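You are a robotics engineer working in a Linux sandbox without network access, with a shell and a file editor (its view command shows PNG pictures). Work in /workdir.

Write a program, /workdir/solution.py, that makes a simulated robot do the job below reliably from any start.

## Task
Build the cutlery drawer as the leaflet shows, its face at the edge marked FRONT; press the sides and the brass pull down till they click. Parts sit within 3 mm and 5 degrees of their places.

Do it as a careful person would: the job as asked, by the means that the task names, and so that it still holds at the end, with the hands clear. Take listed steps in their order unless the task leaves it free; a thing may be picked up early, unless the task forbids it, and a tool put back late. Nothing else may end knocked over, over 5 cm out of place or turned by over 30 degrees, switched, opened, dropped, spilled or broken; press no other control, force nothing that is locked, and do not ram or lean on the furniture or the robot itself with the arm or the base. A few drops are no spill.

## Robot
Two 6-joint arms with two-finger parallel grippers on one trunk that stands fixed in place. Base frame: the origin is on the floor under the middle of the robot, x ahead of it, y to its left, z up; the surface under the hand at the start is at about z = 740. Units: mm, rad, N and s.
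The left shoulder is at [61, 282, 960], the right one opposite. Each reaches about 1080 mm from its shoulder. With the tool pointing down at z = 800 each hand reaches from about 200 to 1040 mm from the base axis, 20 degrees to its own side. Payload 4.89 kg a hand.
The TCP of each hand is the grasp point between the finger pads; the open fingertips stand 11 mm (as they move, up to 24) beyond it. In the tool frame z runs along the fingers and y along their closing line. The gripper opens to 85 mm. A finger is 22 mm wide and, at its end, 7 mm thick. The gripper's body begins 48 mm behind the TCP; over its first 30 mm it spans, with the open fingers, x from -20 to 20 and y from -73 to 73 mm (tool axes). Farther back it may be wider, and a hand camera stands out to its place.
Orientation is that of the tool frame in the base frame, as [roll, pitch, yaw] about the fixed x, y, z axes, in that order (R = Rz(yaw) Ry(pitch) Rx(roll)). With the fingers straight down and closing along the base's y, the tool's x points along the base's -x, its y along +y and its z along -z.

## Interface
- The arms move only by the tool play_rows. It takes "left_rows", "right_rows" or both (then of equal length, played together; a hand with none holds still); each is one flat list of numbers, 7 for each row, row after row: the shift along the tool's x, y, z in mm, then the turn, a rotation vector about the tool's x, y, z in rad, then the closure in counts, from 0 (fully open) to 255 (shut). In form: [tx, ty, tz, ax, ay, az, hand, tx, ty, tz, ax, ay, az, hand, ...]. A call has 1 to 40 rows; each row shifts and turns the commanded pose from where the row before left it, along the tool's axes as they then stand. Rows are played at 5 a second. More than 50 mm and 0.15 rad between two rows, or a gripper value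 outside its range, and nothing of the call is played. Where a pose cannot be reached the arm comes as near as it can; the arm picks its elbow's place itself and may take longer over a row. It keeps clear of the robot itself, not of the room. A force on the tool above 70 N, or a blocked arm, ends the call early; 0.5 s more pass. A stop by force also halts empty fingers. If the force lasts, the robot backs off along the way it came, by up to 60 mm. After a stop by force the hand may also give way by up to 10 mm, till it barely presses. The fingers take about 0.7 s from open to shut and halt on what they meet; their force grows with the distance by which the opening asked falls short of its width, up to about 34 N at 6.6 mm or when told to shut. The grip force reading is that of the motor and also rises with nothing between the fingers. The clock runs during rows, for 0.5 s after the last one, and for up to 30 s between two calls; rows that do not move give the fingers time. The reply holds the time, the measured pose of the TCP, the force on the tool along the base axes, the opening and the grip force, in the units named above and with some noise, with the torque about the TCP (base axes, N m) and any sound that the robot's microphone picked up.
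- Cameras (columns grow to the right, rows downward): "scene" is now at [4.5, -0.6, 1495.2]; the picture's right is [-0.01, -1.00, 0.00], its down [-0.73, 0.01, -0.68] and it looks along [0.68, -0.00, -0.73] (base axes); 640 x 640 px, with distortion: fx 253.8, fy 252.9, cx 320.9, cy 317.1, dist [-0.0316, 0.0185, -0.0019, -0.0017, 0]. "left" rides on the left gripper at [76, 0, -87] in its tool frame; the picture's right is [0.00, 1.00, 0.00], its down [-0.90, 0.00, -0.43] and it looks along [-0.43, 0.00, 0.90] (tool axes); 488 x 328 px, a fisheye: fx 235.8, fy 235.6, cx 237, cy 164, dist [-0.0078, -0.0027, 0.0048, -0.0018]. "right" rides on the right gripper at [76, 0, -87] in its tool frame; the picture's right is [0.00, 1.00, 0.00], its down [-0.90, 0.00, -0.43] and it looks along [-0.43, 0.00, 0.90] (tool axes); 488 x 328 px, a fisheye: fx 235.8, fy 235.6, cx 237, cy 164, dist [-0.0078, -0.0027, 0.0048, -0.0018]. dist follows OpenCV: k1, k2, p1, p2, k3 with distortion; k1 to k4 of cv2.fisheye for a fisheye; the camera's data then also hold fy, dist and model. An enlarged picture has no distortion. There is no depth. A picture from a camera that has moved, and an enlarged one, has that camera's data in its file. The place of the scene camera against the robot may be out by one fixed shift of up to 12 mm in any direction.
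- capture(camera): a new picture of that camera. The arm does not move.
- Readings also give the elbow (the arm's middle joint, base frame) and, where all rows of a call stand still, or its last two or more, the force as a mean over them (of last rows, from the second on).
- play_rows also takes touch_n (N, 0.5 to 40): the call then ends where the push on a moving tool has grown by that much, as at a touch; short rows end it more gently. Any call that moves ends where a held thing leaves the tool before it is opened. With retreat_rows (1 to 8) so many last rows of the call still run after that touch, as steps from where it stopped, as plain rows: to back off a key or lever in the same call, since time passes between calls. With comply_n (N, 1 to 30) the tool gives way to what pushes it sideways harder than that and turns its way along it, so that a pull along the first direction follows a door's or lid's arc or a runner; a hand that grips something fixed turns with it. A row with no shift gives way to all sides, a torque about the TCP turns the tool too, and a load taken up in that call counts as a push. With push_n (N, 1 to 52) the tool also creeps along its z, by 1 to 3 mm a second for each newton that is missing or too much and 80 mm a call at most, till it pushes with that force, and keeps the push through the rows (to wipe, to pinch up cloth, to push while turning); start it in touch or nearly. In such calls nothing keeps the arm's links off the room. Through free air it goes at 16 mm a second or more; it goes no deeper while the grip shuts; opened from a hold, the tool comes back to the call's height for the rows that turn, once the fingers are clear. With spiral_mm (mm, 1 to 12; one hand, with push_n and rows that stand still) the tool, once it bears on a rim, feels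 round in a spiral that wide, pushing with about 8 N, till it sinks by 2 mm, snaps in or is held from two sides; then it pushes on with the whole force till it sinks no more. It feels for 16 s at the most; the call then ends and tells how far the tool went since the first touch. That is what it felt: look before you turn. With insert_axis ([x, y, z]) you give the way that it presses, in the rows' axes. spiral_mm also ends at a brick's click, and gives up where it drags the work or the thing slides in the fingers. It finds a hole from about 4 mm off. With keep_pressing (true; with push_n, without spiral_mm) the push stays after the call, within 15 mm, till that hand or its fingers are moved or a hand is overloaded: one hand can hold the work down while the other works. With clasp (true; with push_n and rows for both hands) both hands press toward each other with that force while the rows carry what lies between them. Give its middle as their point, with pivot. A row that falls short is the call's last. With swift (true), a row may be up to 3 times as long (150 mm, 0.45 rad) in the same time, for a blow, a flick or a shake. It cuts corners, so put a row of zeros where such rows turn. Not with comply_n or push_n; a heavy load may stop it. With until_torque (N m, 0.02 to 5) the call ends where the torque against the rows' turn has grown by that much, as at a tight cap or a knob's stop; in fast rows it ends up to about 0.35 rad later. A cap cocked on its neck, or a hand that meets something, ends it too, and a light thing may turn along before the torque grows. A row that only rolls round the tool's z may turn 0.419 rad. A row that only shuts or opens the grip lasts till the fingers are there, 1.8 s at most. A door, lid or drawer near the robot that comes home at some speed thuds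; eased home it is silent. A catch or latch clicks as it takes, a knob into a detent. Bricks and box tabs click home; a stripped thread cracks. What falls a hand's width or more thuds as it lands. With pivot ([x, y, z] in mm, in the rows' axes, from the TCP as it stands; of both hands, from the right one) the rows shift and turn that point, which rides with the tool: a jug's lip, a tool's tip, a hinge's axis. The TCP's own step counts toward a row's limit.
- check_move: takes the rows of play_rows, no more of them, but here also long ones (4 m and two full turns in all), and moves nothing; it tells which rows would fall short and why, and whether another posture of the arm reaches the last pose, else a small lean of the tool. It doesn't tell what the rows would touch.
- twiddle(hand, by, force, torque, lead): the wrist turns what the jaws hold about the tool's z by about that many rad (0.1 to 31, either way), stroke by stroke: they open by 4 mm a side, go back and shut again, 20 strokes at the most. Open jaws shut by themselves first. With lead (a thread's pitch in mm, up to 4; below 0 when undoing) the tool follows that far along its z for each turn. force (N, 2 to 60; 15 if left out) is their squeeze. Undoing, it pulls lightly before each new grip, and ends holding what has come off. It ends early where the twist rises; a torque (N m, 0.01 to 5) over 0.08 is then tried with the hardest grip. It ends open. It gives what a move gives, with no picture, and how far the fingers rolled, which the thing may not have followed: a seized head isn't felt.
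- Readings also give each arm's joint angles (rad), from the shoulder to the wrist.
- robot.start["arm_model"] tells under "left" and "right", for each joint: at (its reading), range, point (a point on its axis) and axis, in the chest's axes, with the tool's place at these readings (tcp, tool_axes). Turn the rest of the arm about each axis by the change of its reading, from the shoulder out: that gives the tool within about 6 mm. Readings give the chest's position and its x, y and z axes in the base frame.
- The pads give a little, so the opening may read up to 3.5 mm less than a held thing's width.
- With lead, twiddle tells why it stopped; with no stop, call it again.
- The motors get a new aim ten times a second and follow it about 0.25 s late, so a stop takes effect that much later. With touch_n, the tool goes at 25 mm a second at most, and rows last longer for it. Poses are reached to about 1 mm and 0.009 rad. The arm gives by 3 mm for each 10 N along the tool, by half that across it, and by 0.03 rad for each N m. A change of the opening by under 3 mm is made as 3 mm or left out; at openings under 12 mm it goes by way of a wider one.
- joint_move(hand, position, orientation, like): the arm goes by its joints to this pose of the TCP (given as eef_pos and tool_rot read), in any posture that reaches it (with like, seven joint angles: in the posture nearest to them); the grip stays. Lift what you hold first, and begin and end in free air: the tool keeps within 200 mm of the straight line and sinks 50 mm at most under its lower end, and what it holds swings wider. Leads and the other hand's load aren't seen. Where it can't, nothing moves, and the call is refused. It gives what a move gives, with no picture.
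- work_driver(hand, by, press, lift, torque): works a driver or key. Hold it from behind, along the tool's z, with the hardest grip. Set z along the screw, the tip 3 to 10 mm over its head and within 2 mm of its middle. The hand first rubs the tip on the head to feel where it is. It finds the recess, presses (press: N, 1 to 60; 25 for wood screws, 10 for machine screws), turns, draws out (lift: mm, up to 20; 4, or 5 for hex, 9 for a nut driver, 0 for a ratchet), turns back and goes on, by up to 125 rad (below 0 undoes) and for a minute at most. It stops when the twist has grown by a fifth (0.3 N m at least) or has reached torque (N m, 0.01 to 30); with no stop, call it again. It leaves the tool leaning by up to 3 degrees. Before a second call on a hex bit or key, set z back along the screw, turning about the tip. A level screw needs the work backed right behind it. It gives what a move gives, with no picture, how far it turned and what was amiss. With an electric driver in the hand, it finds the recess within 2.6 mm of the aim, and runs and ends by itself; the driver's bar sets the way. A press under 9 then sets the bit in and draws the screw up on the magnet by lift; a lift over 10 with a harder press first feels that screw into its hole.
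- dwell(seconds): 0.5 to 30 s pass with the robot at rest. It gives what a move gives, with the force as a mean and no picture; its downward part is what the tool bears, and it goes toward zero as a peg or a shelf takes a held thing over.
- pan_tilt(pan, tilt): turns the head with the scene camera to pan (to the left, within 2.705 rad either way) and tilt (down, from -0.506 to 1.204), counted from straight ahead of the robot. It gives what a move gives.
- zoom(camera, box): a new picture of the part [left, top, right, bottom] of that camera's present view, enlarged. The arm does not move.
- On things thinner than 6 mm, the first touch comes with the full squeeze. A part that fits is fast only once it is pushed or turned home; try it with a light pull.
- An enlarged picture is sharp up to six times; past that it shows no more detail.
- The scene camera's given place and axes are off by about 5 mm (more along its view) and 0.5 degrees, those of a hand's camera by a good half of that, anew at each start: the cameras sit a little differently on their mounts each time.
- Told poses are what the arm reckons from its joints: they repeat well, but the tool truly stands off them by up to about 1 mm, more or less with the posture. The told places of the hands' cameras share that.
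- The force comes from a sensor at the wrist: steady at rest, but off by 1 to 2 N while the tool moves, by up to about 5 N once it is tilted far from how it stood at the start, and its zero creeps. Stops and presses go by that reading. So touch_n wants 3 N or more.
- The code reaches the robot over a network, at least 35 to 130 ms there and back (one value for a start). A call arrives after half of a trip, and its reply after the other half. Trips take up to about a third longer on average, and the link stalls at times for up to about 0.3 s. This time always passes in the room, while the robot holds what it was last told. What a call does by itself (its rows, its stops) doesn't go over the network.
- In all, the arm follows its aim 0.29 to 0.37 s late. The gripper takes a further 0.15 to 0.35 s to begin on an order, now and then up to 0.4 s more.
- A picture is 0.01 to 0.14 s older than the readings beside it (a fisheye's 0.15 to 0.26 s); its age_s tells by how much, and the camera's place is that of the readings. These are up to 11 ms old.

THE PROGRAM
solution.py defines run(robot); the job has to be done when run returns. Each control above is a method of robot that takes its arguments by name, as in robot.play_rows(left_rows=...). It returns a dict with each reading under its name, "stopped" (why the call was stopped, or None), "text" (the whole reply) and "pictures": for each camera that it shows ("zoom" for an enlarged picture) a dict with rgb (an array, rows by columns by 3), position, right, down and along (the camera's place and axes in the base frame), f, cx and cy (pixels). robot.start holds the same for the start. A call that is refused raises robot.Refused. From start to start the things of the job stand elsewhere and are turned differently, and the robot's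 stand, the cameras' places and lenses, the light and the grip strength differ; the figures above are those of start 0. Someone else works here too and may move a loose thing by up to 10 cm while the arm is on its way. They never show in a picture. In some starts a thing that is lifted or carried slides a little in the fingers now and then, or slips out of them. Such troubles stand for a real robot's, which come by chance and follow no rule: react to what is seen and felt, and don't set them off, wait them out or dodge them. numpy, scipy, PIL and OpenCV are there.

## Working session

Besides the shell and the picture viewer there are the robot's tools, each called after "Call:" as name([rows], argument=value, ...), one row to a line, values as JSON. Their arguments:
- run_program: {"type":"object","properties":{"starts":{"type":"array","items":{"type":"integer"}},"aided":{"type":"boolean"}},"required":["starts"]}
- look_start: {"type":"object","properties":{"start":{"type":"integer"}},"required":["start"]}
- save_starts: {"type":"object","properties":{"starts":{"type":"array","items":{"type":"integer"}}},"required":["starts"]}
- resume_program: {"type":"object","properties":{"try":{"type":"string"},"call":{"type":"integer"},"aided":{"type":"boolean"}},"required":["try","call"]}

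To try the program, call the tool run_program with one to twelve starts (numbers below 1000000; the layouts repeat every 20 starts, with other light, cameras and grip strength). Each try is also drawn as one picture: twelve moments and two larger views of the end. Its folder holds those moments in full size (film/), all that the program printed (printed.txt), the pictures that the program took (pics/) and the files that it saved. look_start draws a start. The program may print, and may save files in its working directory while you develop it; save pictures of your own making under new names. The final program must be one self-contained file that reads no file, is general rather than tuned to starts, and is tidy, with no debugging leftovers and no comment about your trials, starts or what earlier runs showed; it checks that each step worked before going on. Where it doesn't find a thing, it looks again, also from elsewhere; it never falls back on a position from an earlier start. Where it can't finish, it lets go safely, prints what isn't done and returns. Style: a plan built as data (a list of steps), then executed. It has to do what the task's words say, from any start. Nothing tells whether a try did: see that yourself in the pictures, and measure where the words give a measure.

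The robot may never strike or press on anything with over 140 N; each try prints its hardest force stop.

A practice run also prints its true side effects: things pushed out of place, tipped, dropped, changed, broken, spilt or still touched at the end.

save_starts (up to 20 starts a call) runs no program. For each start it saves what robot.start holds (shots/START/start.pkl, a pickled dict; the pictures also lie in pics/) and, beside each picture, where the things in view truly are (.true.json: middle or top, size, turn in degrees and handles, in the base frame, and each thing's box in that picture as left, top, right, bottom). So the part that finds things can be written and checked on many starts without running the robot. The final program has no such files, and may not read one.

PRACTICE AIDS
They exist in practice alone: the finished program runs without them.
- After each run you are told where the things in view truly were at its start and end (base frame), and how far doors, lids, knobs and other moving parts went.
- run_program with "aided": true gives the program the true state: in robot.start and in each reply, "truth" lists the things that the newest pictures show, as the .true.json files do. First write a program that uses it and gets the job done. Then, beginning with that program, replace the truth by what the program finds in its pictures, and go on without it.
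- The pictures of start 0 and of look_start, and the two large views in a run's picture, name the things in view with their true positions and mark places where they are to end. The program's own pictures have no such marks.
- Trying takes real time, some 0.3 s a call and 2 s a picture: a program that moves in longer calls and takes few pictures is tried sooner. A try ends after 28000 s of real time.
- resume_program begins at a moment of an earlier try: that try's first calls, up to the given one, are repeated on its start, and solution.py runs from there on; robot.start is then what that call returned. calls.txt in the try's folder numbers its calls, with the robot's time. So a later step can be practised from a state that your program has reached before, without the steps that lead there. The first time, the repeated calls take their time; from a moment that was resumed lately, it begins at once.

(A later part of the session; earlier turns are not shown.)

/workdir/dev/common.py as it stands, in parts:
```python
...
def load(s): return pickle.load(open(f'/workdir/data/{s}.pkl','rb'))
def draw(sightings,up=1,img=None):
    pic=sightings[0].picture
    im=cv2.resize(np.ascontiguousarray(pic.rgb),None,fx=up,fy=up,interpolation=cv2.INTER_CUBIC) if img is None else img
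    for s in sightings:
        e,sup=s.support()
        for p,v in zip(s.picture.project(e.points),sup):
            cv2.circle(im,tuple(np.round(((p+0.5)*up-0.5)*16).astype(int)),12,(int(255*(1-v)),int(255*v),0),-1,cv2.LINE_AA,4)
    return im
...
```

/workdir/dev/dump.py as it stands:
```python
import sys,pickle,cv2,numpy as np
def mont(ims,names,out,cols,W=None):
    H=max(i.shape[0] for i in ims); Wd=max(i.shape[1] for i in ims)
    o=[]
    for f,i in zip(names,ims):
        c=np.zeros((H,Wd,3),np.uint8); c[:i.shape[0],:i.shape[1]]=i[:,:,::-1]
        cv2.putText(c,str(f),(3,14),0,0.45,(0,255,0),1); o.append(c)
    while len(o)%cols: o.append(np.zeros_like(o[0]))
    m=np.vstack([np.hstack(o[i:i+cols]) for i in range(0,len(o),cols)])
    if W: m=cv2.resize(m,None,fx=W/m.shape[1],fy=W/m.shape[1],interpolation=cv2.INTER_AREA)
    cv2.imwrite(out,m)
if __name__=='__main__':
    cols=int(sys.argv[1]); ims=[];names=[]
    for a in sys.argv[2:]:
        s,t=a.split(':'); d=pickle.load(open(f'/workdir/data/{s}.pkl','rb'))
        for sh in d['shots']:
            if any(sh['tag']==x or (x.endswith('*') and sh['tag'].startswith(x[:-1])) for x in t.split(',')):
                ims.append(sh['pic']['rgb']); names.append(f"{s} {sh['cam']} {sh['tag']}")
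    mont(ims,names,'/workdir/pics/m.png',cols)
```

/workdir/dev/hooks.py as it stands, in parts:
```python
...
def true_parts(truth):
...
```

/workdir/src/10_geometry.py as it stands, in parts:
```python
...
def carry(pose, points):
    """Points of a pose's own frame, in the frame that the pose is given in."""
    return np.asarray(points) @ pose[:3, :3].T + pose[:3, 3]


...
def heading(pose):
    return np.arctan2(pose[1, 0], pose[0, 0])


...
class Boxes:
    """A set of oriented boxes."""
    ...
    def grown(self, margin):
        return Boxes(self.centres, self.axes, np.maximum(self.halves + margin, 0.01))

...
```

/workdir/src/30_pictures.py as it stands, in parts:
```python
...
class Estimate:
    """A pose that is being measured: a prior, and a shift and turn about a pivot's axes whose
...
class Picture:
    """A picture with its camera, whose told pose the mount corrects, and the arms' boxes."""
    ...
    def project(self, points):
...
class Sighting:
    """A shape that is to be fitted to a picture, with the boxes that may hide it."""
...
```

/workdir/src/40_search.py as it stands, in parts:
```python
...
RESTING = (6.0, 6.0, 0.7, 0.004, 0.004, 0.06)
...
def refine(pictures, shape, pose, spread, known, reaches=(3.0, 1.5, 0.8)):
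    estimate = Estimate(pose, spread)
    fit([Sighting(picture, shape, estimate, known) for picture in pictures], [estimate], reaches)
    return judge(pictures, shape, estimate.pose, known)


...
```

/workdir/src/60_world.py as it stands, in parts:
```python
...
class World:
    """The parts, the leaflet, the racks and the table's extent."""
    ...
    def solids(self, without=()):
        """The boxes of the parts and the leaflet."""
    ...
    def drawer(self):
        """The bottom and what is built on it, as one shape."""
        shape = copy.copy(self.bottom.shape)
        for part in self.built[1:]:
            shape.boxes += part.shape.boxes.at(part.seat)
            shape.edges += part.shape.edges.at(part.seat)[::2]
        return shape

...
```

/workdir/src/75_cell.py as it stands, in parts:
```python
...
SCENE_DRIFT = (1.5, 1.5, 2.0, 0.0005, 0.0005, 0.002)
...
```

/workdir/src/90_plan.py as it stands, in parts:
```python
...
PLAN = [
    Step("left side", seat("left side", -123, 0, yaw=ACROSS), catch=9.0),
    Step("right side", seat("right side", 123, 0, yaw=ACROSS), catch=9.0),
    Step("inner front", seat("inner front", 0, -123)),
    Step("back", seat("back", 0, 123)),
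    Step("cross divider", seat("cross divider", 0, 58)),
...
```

View /workdir/runs/014_start56/film.png

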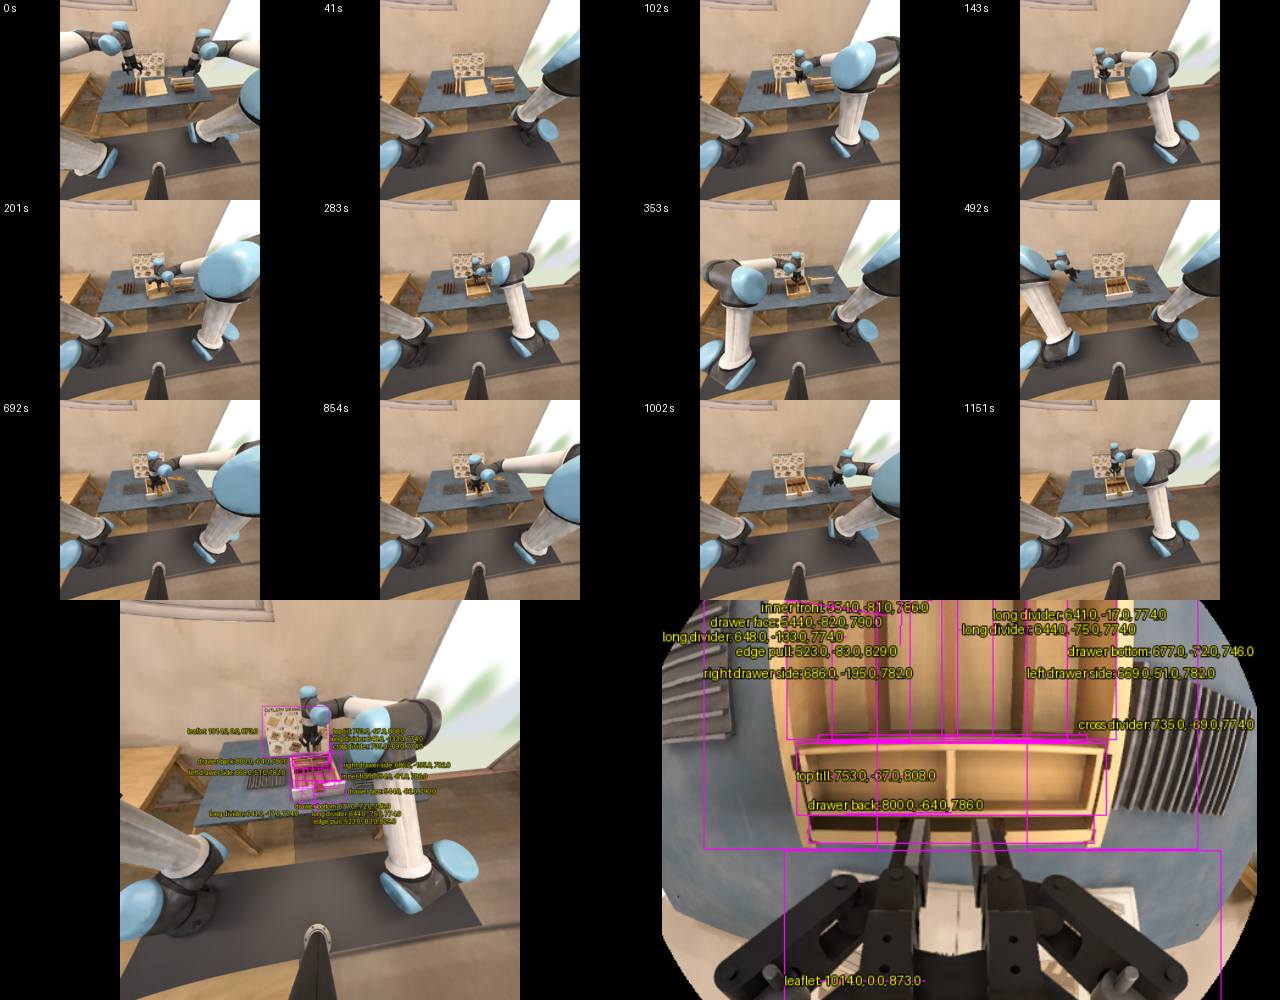

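```bash
cd /workdir; sed -n '121,400p' runs/014_start56/log.txt | grep -v -e '^head pan' -e '^stopped in' -e '^chest' -e 'joints allow' -e '_elbow' -e 'let_go' -e '^inspect' -e '^transfer' -e 'as was asked' | cut -c1-190 | sed 's/  */ /g'
```

```text
[271s #195 cpu49] insert right cross divider 
 part 0.75 [ 0.6 -0.1 -1.5 -5. -9.2 0.9] err [ 0.2 0. -0. -9.6 -9.9 -0.7] drawer [ 0.2 -1.3 0.4 0.2]
 part 0.77 [ 0.1 -0. -0.2 0.4 -0.4 -0.1] err [-0.1 -0.2 -0.1 -3. 3.7 -0.8] drawer [ 0.1 0.7 -0.8 -0.1]
[286s #206 cpu50] inspect right cross divider 
 part 0.81 [ 0.7 -0.3 -0.3 0.2 -1.3 -1.8] err [-0.1 -0.2 -0.2 0.2 -1.3 -5. ] drawer [-0.1 0.2 -0. 0.3]
off 0.855208807013308 clicks 0
[287s #209 cpu51] build_in long divider
[287s #209 cpu51] pick left long divider 
 confirm [ 1.5 -0.2 0.2 0.3 11.6 -0.8] err [ -1.1 0.4 0.8 -3.4 -12.7 0.3]
 confirm [ 0.2 -0.1 -0.2 -0. 2.9 0.4] err [ -1.3 0.4 0.6 -3.4 -15.5 0.7]
[308s #221 cpu51] insert left long divider 
 part 0.75 [ 0.3 -0.4 -0.4 -0.7 -37.5 -1.1] err [-2.1 0.3 -0.7 1.4 39.9 -6.3] drawer [-0.2 0.2 0.7 -0.3]
 part 0.78 [-0.2 0.1 0.8 1.6 -2.8 1.4] err [-2. 0. 1.1 -0.3 2.8 -4.9] drawer [0.3 0.5 0.5 0.4]
short 20.59073162160587 entry 70.0 [-0.2 0. 2.1] 1.0]]
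 part 0.73 [ -2.2 -0.1 -4.2 -1.4 102.6 -1.9] err [ 0.4 0.5 -5.2 -0.3 -115.8 -6.7] drawer [-0.6 -0.4 -0. 0.7]
 part 0.71 [-1.3 -0.2 0.2 -1. 44.9 0.4] err [ 1.4 -0.2 -5.6 -1.2 -40.7 -6.2] drawer [-0.1 -0.1 -0.5 -0.3]
 part 0.73 [-0.9 -0.1 0.7 0.2 32.1 0.9] err [ 1.6 0.3 -5.2 1.6 -28.8 -5.6] drawer [-0.3 0.3 0.2 0.3]
 part 0.73 [-0.4 0. 0.9 1. 20.9 0.3] err [ 2.2 0.1 -4.3 -3.4 -21.6 -4.8] drawer [ 0.2 0.2 -0.2 -0.1]
 part 0.74 [-0.1 -0.1 0.6 -0.1 9.7 0.6] err [ 1.9 0.2 -3.7 1.9 -7.3 -5. ] drawer [ 0. -0.2 0.1 0. ]
short -0.9985755113247023 entry 70.0 [1.2 1. 4.9] 2.0]
[338s #250 cpu54] inspect left long divider 
 part 0.85 [-0.1 0.6 -0.9 3.4 9. -1.9] err [ 1. -0.1 -0.4 -3.4 -9. -2.2] drawer [ 0.1 -0.7 0.2 2.5]
off 1.989022825804354 clicks 0
[339s #253 cpu55] build_in long divider
[339s #253 cpu55] pick left long divider 
 confirm [-0.8 -0.3 0. 0.4 -0.5 -0.6] err [ 0.2 0.2 0.4 4.8 -0.3 1.1]
 confirm [-0.2 0.3 0.1 0.1 -3.1 -1.2] err [ 0.1 0.5 0.5 5. -3.4 -0.1]
[349s #261 cpu55] insert left long divider 
 part 0.73 [ 0.1 0.8 -0.9 0.5 17.2 -1.8] err [ 0.4 0.1 -1.5 -1.1 16.8 -7.1] drawer [-0.2 -0.7 0.1 -1.3]
 part 0.81 [ 0.2 -0.1 1.2 -1.4 -5.9 1.9] err [ 0.4 0.2 0.3 -6.5 -5.1 3.8] drawer [ 0.2 -0.1 0.6 0. ]
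[364s #271 cpu56] inspect left long divider 
 part 0.79 [-0.2 -0.5 -1.2 2.6 -4.9 -2.6] err [ 0.1 0.1 -0.4 2.6 -4.9 -3.3] drawer [-0. 0. -0.9 0. ]
off 1.354555365003443 clicks 0
[365s #274 cpu56] build_in long divider
[365s #274 cpu56] pick left long divider 
 confirm [ -1.4 -0.3 0.1 0.3 -14.4 -1.7] err [ -0.9 0. 0.8 1.2 -15. -0.2]
 confirm [ 0. 0.5 -0. -0.2 -0.7 -0.2] err [ -0.8 0.5 0.8 1. -15.7 -0.4]
[376s #282 cpu56] insert left long divider 
 part 0.74 [-0.3 0.4 0.9 -1.2 20.9 0.6] err [-0.8 0.3 1.1 -4.8 24.2 -4.6] drawer [ 0.5 -0.1 0.2 -1. ]
 part 0.77 [ 0.4 0.1 -0.5 0.6 1.3 0.3] err [-0.2 0.2 0.5 1. 5.5 -4.3] drawer [-0.1 0.1 0. -0.7]
[391s #292 cpu58] inspect left long divider 
 part 0.81 [-0.1 -0.4 -0.1 3. 3.3 -4.1] err [-0.8 0.2 0.6 3. 3.3 -4.3] drawer [-0.1 -0.2 -0.1 1. ]
off 0.8821521929683045 clicks 0
[392s #295 cpu58] build_in short divider
[392s #295 cpu58] pick left short divider 
 confirm [ 0.1 0.1 -0. -0. 6.7 0.4] err [ 0.4 0.3 0.7 -0.9 7.6 1.5]
 confirm [-0. -0.1 -0.1 -2.8 -1.2 -0.6] err [ 0.3 0.2 0.6 -3.7 6.4 0.9]
[404s #304 cpu58] insert left short divider 
 part 0.53 [-0.2 0.3 -0. 2.2 6.2 -0.8] err [ 0.7 0.1 -0.5 2.8 7.6 -3.1] drawer [ 0.3 0.3 -0.2 1.7]
 part 0.54 [-0.2 0.1 0.2 0.6 6.3 0.3] err [-0.3 0.1 0.1 1.2 3.9 -2.7] drawer [ 0.1 0.1 -0. 0.7]
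[418s #314 cpu59] inspect left short divider 
 part 0.64 [ 0.4 -0.1 -0.3 1.3 2.1 -0.9] err [-0.5 0.2 0.7 1.3 2.1 -1.8] drawer [-0.2 -0.5 0.3 -2.1]
off 0.5416698691292707 clicks 0
[419s #318 cpu59] build_in short divider
[419s #318 cpu59] pick left short divider 
 confirm [ 0.3 0.4 -0.1 0.1 4.1 -1.1] err [ 0.3 0.6 0.8 -0.9 4.6 1.6]
 confirm [ -0.3 -0.5 -0. -19.6 8.6 0.2] err [ -0. 0.1 0.8 -20.5 13.1 1.8]
[431s #328 cpu60] insert left short divider 
 part 0.53 [ 0.6 0.5 -0.8 3.3 -11.3 -2.3] err [ 0.3 0.3 -0.8 -2.3 -15.2 -5.5] drawer [ 0.1 0.5 -0.5 0.4]
 part 0.56 [-0.2 -0.1 0.5 -1.6 7.1 1.2] err [-0.1 0.1 -0.4 -1.9 -0.1 -4.4] drawer [-0. -0.2 0. 0.2]
[447s #339 cpu61] inspect left short divider 
 part 0.59 [-0.2 0. 0.7 -0.4 -5.7 -0.5] err [ 1. 0. 1. -0.4 -5.7 -1.9] drawer [-0. 0.3 0.1 -0.3]
off 1.0079168500390683 clicks 0
[448s #343 cpu61] build_in face
[448s #343 cpu61] pick right face 
 confirm [ 0. -0.9 1. -14.3 5.1 0.2] err [ -0.3 -0.7 1. -14.8 5.1 1. ]
 confirm [ 0.1 -0.8 0.2 -17.6 -6.9 -0.3] err [ -0.2 -1.5 1.2 -32.4 -1.8 0.8]
[468s #355 cpu61] insert right face 
 part 0.75 [ 0. 1.3 -0.1 29.9 3. 3.2] err [ 0.3 -0.2 0.7 26.3 4.2 4.6] drawer [-0.2 0. 0.9 -0.7]
 part 0.77 [ 0.2 0. -0.2 2.1 -0.1 -1.2] err [-0.4 -0.1 0.1 0.4 1.1 -3.8] drawer [-0. -0.2 -0. -0.5]
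[482s #365 cpu63] inspect right face 
 part 0.78 [ 0.1 -0.1 -0.9 15.9 -0. -1.4] err [-0.4 0.4 -0.5 15.9 -0. -1.9] drawer [-0.2 -0.1 -0.3 1.4]
off 1.3730549579088498 clicks 0
[483s #368 cpu63] build_in pull
[483s #368 cpu63] pick left pull 
 confirm [ 0.5 -0.1 -1.2 7.1 -16.2 -2.4] err [ 1. -0.2 -1.3 -1.7 -20. 8.9]
 confirm [-0.1 0.1 0.3 6.4 -1.5 0.9] err [ 0.9 -0.1 -1. 4.7 -21.5 9.9]
[501s #380 cpu63] insert left pull 
 part 0.74 [-0.9 0.4 0.7 -1.1 48.4 1.5] err [ 0.5 -0.3 -0.2 2.6 53.9 -3. ] drawer [ 0.1 -0.3 -0. 0.9]
 part 0.76 [-0.6 -0.2 0.6 -1.3 3.4 0.8] err [-0.4 0.1 0.5 1.2 11.3 -3.2] drawer [-0.5 -0.8 0.1 -0.5]
[518s #392 cpu65] press 
 call 393 play_rows | stopped in row 1 (left hand): the force on the tool passed its limit at 70 N (the readings are from after the stop); the commanded pose is now the measured one | []
 call 394 play_rows | stopped in row 3 (left hand): the held thing left the tool; the commanded pose is now the measured one | []
SETBACK the left hand was stopped: stopped in row 3 (left hand): the held thing left the tool; the commanded pose is now the measured one
[521s #394 cpu65] pick left pull 
SETBACK the pull isn't where it was
[524s #398 cpu65] find pull
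SETBACK the pull isn't to be seen
[613s #444 cpu81] find pull
SETBACK the pull isn't to be seen
[714s #501 cpu97] find pull
SETBACK the pull isn't to be seen
[818s #562 cpu114] find pull
SETBACK the pull isn't to be seen
[918s #619 cpu129] find pull
SETBACK the pull isn't to be seen
[1016s #671 cpu144] find pull
SETBACK the pull isn't to be seen
[1116s #727 cpu158] build_in till
[1116s #727 cpu158] pick right till 
 confirm [ 0.9 -0.3 -0.3 5.8 6.8 4.6] err [-0.4 0.1 -0.4 7.9 5.4 12.3]
 confirm [ 0. 0.3 0.2 -7. -2.5 -3.6] err [-0.4 0.3 -0.2 1. 2.9 8.7]
[1137s #738 cpu158] insert right till 
 part 0.82 [-0. 0.8 -0.6 3.7 0.4 0.6] err [ 0.4 0.4 -0.5 -0.3 4. -4.7] drawer [ 1.4 -0.8 -1. -1.8]
 part 0.86 [ 0.1 -0.3 0.1 -0.8 -0.1 0. ] err [ 0.3 0.3 -0.2 -1.2 3.9 -4.6] drawer [ 0.1 -0.5 0.2 -0.3]
short -0.15046025004016883 entry 26.0 [ 0.3 -0.6 3.9] 's z of: [2.793, -3.142]
stops so far: 1, the hardest at 70 N
[1149s #748 cpu160] inspect right till 
 part 0.89 [-0.1 0.1 -1. 3. 3.4 -2.3] err [ 0. 0.4 -1.1 3. 3.4 -2.4] drawer [-0.3 -0.7 0.2 0.8]
off 1.6225605713255113 clicks 0
end 1150 751 cpu 160.510365528
```

```bash
cd /workdir; export OMP_NUM_THREADS=1 OPENBLAS_NUM_THREADS=1; ls runs/014_start56 | tr '\n' ' '; cat > dev/snap.py <<'E'
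exec(open('/workdir/dev/common.py').read())
def load_snap(path):
    if not path.startswith('/'):
        r,n=path.split(':'); path=glob.glob(f'/workdir/runs/{r}/snap_{int(n):03d}_*.pkl')[0]
    d=pickle.load(open(path,'rb'))
    w=World([s.part for s in PLAN])
    for p,(n,pose,seat_) in zip(w.parts+[w.leaflet],d['parts']): p.name,p.pose,p.seat=n,pose,seat_
    w.racks=Boxes(*d['racks']); w.table=d['table']
    pics=[]
    for data,c,m,a in d['pics']:
        p=Picture(data,Estimate(m,SCENE_DRIFT),Boxes(*a)); p.cam=c; p.drifts=c=='scene'; pics.append(p)
    return d,w,w.parts[d['part']],pics
def overlay(w,part,p,up=1,drawer=True):
    S=[Sighting(p,part.shape,Estimate(part.pose,RESTING),w.solids(without=[part]).grown(.5))] if part.pose is not None else []
    if drawer: S.append(Sighting(p,w.drawer(),Estimate(w.bottom.pose,RESTING),w.solids(without=w.built).grown(3)))
    return draw(S,up)
E
cat > /tmp/a.py <<'E'
exec(open('/workdir/dev/snap.py').read())
ims=[]
for n in (152,228):
    f=sorted(glob.glob('/workdir/runs/014_start56/snap_*measure.pkl'),key=lambda f:abs(int(f.split('snap_')[1][:3])-n))[0]; print(f)
    d,w,part,pics=load_snap(f)
    ims+= [overlay(w,part,pics[0],1.5),overlay(w,part,pics[-1],1)[80:572]]
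mont(ims,range(4),'/workdir/pics/m.png',2)
E
python3 /tmp/a.py
```

```text
calls.txt film film.png log.txt pics printed.txt snap_043_confirm.pkl snap_045_confirm.pkl snap_053_measure.pkl snap_056_measure.pkl snap_061_measure.pkl snap_064_measure.pkl snap_067_measure.pkl snap_081_measure.pkl snap_084_confirm.pkl snap_086_confirm.pkl snap_093_measure.pkl snap_097_measure.pkl snap_112_measure.pkl snap_115_confirm.pkl snap_117_confirm.pkl snap_126_measure.pkl snap_129_measure.pkl snap_136_measure.pkl snap_139_confirm.pkl snap_141_confirm.pkl snap_149_measure.pkl snap_152_measure.pkl snap_158_measure.pkl snap_161_measure.pkl snap_167_measure.pkl snap_170_measure.pkl snap_173_measure.pkl snap_176_measure.pkl snap_179_measure.pkl snap_186_measure.pkl snap_188_confirm.pkl snap_191_confirm.pkl snap_199_measure.pkl snap_202_measure.pkl snap_209_measure.pkl snap_215_confirm.pkl snap_217_confirm.pkl snap_225_measure.pkl snap_228_measure.pkl snap_234_measure.pkl snap_237_measure.pkl snap_240_measure.pkl snap_243_measure.pkl snap_246_measure.pkl snap_253_measure.pkl snap_255_confirm.pkl snap_257_confirm.pkl snap_264_measure.pkl snap_267_measure.pkl snap_274_measure.pkl snap_276_confirm.pkl snap_278_confirm.pkl snap_285_measure.pkl snap_288_measure.pkl snap_295_measure.pkl snap_298_confirm.pkl snap_300_confirm.pkl snap_307_measure.pkl snap_310_measure.pkl snap_318_measure.pkl snap_321_confirm.pkl snap_324_confirm.pkl snap_332_measure.pkl snap_335_measure.pkl snap_343_measure.pkl snap_349_confirm.pkl snap_351_confirm.pkl snap_358_measure.pkl snap_361_measure.pkl snap_368_measure.pkl snap_374_confirm.pkl snap_376_confirm.pkl snap_384_measure.pkl snap_387_measure.pkl snap_398_confirm.pkl snap_732_confirm.pkl snap_734_confirm.pkl snap_741_measure.pkl snap_744_measure.pkl snap_751_measure.pkl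 solution.py /workdir/runs/014_start56/snap_152_measure.pkl
/workdir/runs/014_start56/snap_228_measure.pkl
```

View /workdir/pics/m.png

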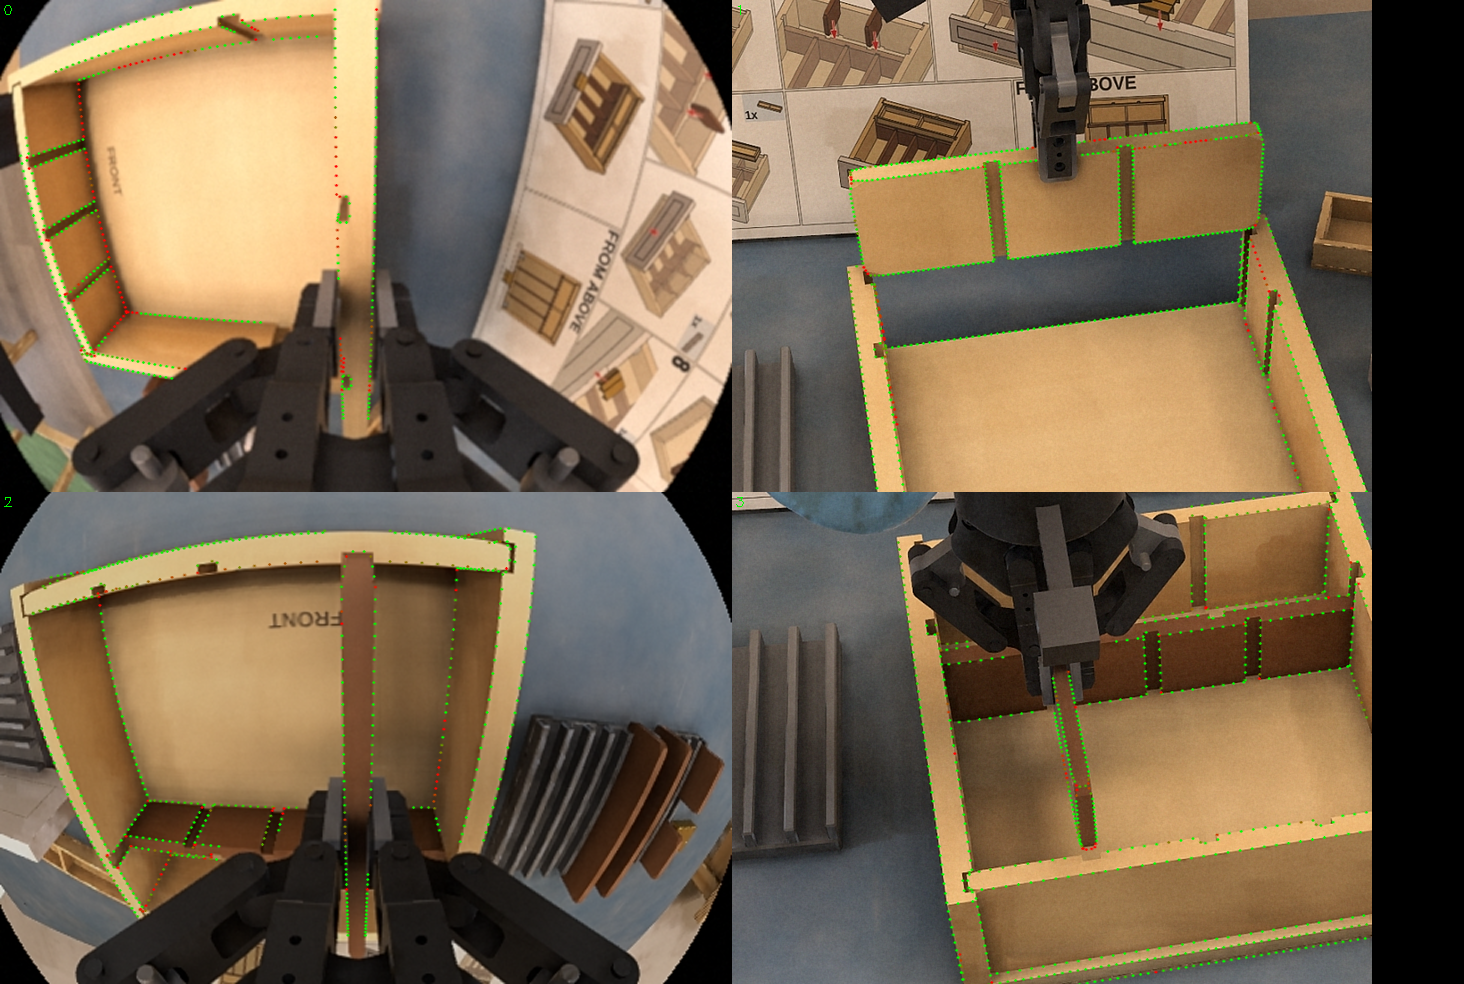

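```bash
cd /workdir; export OMP_NUM_THREADS=1 OPENBLAS_NUM_THREADS=1; cat > /tmp/a.py <<'E'
exec(open('/workdir/dev/snap.py').read())
ims=[];nm=[]
for n in (152,161,179):
    d,w,part,pics=load_snap(f'014_start56:{n}')
    p=pics[-1]
    print(n,[ (t['name'],t['centre'],t['yaw'],t['tilt']) for t in d['truth'] if t['name'] in('drawer back','drawer bottom','left drawer side','right drawer side')], w.bottom.pose[:3,3],np.degrees(heading(w.bottom.pose)))
    for sx in (-1,1):
        c=p.project(carry(w.bottom.pose,[sx*120,123,78])).astype(int)
        im=p.rgb[c[1]-40:c[1]+40,c[0]-40:c[0]+40]
        ims.append(cv2.resize(im,None,fx=3,fy=3,interpolation=cv2.INTER_CUBIC)); nm.append(n)
mont(ims,nm,'/workdir/pics/m.png',6)
E
python3 /tmp/a.py; grep -n "" runs/014_start56/calls.txt | sed -n '150,166p' | tr '\n' ' '
```

```text
152 [('drawer bottom', [668.0, -73.0, 746.0], -86.0, 0), ('drawer back', [792.0, -65.0, 858.0], -87.0, 0), ('left drawer side', [660.0, 50.0, 782.0], -86.0, 0), ('right drawer side', [676.0, -195.0, 782.0], -86.0, 0)] [669.38 -72.49 745.23] -86.30282318809985
161 [('drawer bottom', [668.0, -73.0, 746.0], -86.0, 0), ('drawer back', [792.0, -64.0, 858.0], -86.0, 0), ('left drawer side', [660.0, 50.0, 782.0], -86.0, 0), ('right drawer side', [676.0, -195.0, 782.0], -86.0, 0)] [669.36 -72.5  745.24] -86.27942743489372
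179 [('drawer bottom', [668.0, -73.0, 746.0], -86.0, 0), ('drawer back', [791.0, -64.0, 863.0], -86.0, 3), ('left drawer side', [660.0, 50.0, 782.0], -86.0, 0), ('right drawer side', [676.0, -195.0, 782.0], -86.0, 0)] [669.21 -72.49 745.35] -86.28797351173242
150:150 227.8 s play_rows 151:151 227.8 s capture 152:152 227.9 s zoom 153:153 229.4 s play_rows 154:154 230.9 s play_rows 155:155 231.9 s play_rows 156:156 233.0 s play_rows 157:157 233.1 s capture 158:158 233.1 s zoom 159:159 234.6 s play_rows 160:160 234.6 s capture 161:161 234.7 s zoom 162:162 236.3 s play_rows 163:163 239.5 s play_rows 164:164 241.2 s play_rows 165:165 242.3 s play_rows 166:166 242.3 s capture 
```

View /workdir/pics/m.png

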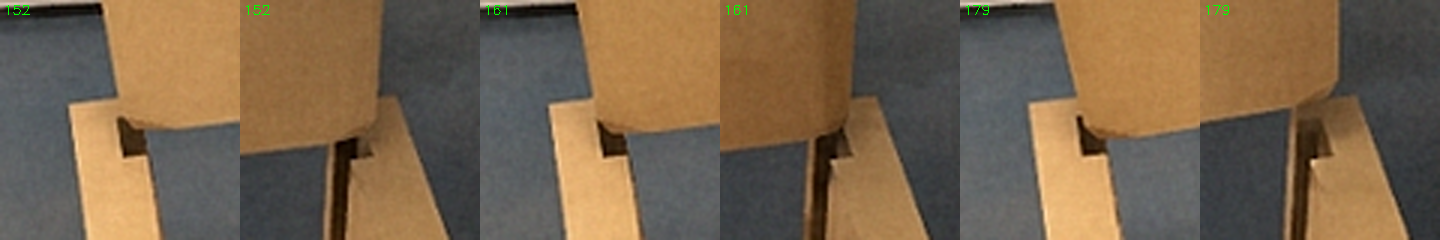

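```bash
cd /workdir; export OMP_NUM_THREADS=1 OPENBLAS_NUM_THREADS=1; cat > /tmp/a.py <<'E'
exec(open('/workdir/dev/snap.py').read())
for n in (56,81,97,112,129,136,152,186,202,209,228,253,267,288,310,335,361,368,387):
    d,w,part,pics=load_snap(f'014_start56:{n}')
    B=[P for nm,P,t in true_parts(d['truth']) if nm=='bottom']
    if not B: continue
    B=B[0]
    shape=w.drawer(); known=w.solids(without=w.built).grown(3)
    out=f'{n} {part.name[:7]:8s} true {B[:2,3]}'
    for p in (pics[0],pics[-1]):
        for spread in ((5,5,3,.01,.01,.03),):
            f=refine([p],shape,w.bottom.pose,spread,known)
            e=np.r_[f.pose[:3,3]-B[:3,3],1e3*f.pose[2,:2],1e3*(heading(f.pose)+np.radians(86.3))]
            out+=f' | {p.cam[0]} {f.score:.2f} {e.round(1)}'
    print(out)
print(pics[0].mount.pose)
E
python3 /tmp/a.py
```

```text
56 left si  true [666. -73.] | r 0.81 [ 1.4  0.5 -0.8 -0.4 -0.2  1.9] | s 0.88 [ 1.6  0.7 -1.  -0.1  0.4  3.5]
81 left si  true [667. -73.] | r 0.91 [ 1.2  0.4 -1.2 -1.4  0.8  0.2] | s 0.89 [ 1.4  1.  -0.8 -0.7  0.2 -0.1]
97 right s  true [667. -73.] | r 0.70 [ 1.1  0.3 -0.6 -1.8 -2.4  1.6] | s 0.89 [ 1.6  0.6 -0.9 -0.5  0.3 -0.2]
112 right s  true [668. -73.] | r 0.81 [-0.4  0.5  0.2 -4.7  0.5  1.6] | s 0.90 [ 0.6  1.4 -0.8 -0.8 -0.   0.9]
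129 inner f  true [668. -73.] | r 0.84 [0.4 0.6 0.3 0.  3.9 1.1] | s 0.84 [ 0.2  0.8 -0.2 -2.5 -0.2  1.7]
136 inner f  true [668. -73.] | r 0.77 [ 0.3  0.8  0.4 -1.9  5.2  2.5] | s 0.86 [ 0.6  0.6 -0.1 -1.8  0.   1.7]
152 back     true [668. -73.] | r 0.77 [ 1.2  0.6 -0.9 -1.7  0.   0.7] | s 0.86 [ 0.4  0.6  0.2 -1.1 -2.1  0.2]
186 back     true [668. -72.] | r 0.77 [ 1.  -0.3 -0.3  3.5  6.4  2.4] | s 0.89 [ 0.9 -0.1  0.3 -2.2  0.5  2.2]
202 cross d  true [668. -72.] | r 0.79 [ 0.3 -0.6 -1.  -0.  -1.9  2.6] | s 0.88 [ 0.9 -0.1 -0.4 -2.7 -2.5  2.4]
209 cross d  true [668. -72.] | r 0.79 [ 0.5 -0.5 -0.9  1.6  0.6  3.3] | s 0.87 [ 1.4 -0.1 -0.6 -2.  -1.8  2.6]
228 long di  true [668. -72.] | l 0.77 [ 1.3 -0.5  0.6 -4.1 -0.9  2.8] | s 0.80 [ 0.1 -0.1  1.  -3.1 -2.1  3.3]
253 long di  true [668. -72.] | l 0.82 [ 0.4  0.2  0.2 -0.7  2.8  5.8] | s 0.79 [-0.2 -0.1  0.4 -2.3  1.9  5.3]
267 long di  true [668. -72.] | l 0.74 [-0.4 -0.   0.9 -5.2  3.8  5.1] | s 0.79 [-0.  -0.4  0.1 -0.2  2.9  3.6]
288 long di  true [668. -72.] | l 0.69 [-0.4 -0.2  0.  -9.   2.6  3.7] | s 0.70 [ 1.5 -0.9 -1.5  2.1  2.9  0.9]
310 short d  true [668. -72.] | l 0.64 [-0.3 -0.3  0.5 -8.4 -2.4  7.2] | s 0.65 [-1.6 -0.4  1.4 -1.5 -1.3  6.2]
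335 short d  true [668. -72.] | l 0.65 [-0.4 -0.7 -0.1 -8.8 -0.9  7.6] | s 0.63 [ 1.6 -0.9 -1.4 -0.6  3.8  2.9]
361 face     true [668. -72.] | r 0.59 [ 0.1 -0.4  0.5 -3.4  5.1  4.2] | s 0.69 [ 0.3 -0.3 -0.1 -0.1  5.   3.1]
368 face     true [668. -72.] | r 0.58 [-0.2 -0.1  0.2 -2.8  3.9  5.5] | s 0.63 [ 1.  -0.5 -0.5 -0.3 -0.6  4. ]
387 pull     true [668. -72.] | l 0.54 [-1.4  0.3  0.4 -3.6  3.5  5.2] | s 0.56 [ 1.8  0.1  0.2 -3.5 13.8  6.2]
[[ 1.    0.   -0.   -0.4 ]
 [-0.    1.    0.   -1.23]
 [ 0.   -0.    1.   -2.56]
 [ 0.    0.    0.    1.  ]]
```

```bash
cd /workdir; grep -e '^short' -e heard runs/014_start56/log.txt | cut -c1-60 | tr '\n' ';'; python3 - <<'E'
exec(open('/workdir/dev/snap.py').read())
ims=[]
for n in (374,387,398):
    d,w,part,pics=load_snap(f'014_start56:{n}')
    for p in pics[-2:] if n!=387 else pics[::2]: ims.append(cv2.resize(p.rgb,None,fx=400/p.rgb.shape[1],fy=400/p.rgb.shape[1],interpolation=cv2.INTER_AREA))
mont(ims,range(9),'/workdir/pics/m.png',3)
E
```

```text
short 10.540395688917215 entry 12.0 [ 0.  -0.3  1.2]  1.0]];short 2.8761731432730357 entry 12.0 [-0.1 -0.3  0.7]  1.0]];heard: snap;short 2.1432343908601297 entry 12.0 [ 0.3 -1.1  1.7]  1.0]];heard: snap;short 0.7482096827583291 entry 70.0 [ 0.  -0.2  1. ] 1.0]];short 69.10791038194293 entry 70.0 [ 0.5 -0.4  1.2]  1.0]];short 32.66183985599491 entry 70.0 [0.  0.8 1.6] 1.0]];short -1.9997542999244615 entry 70.0 [-0.9 -1.5  3.2] ht joi;short 0.0864186520069552 entry 70.0 [-1.5 -0.7  5.8] ht join;short 20.59073162160587 entry 70.0 [-0.2  0.   2.1]  1.0]];short -0.9985755113247023 entry 70.0 [1.2 1.  4.9] 2.0];short -0.6575843425047196 entry 72.0 [-1.8  0.6  3.7] ft joi;short 0.5233764939907815 entry 70.0 [-0.7  1.1  7.9] ft join;short 0.11192525441106227 entry 72.0 [-0.5  0.7  7.2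] ft joi;short 0.21289106179051487 entry 70.0 [-0.6  0.9  5.7] ft joi;short -0.25231415272764934 entry 80.0 [-1.4 -1.3  4.6] ht jo;short 0.7697084480968215 entry 20.0 [-1.3  0.5  7. ] eft joi;short -0.15046025004016883 entry 26.0 [ 0.3 -0.6  3.9] 's z ;
```

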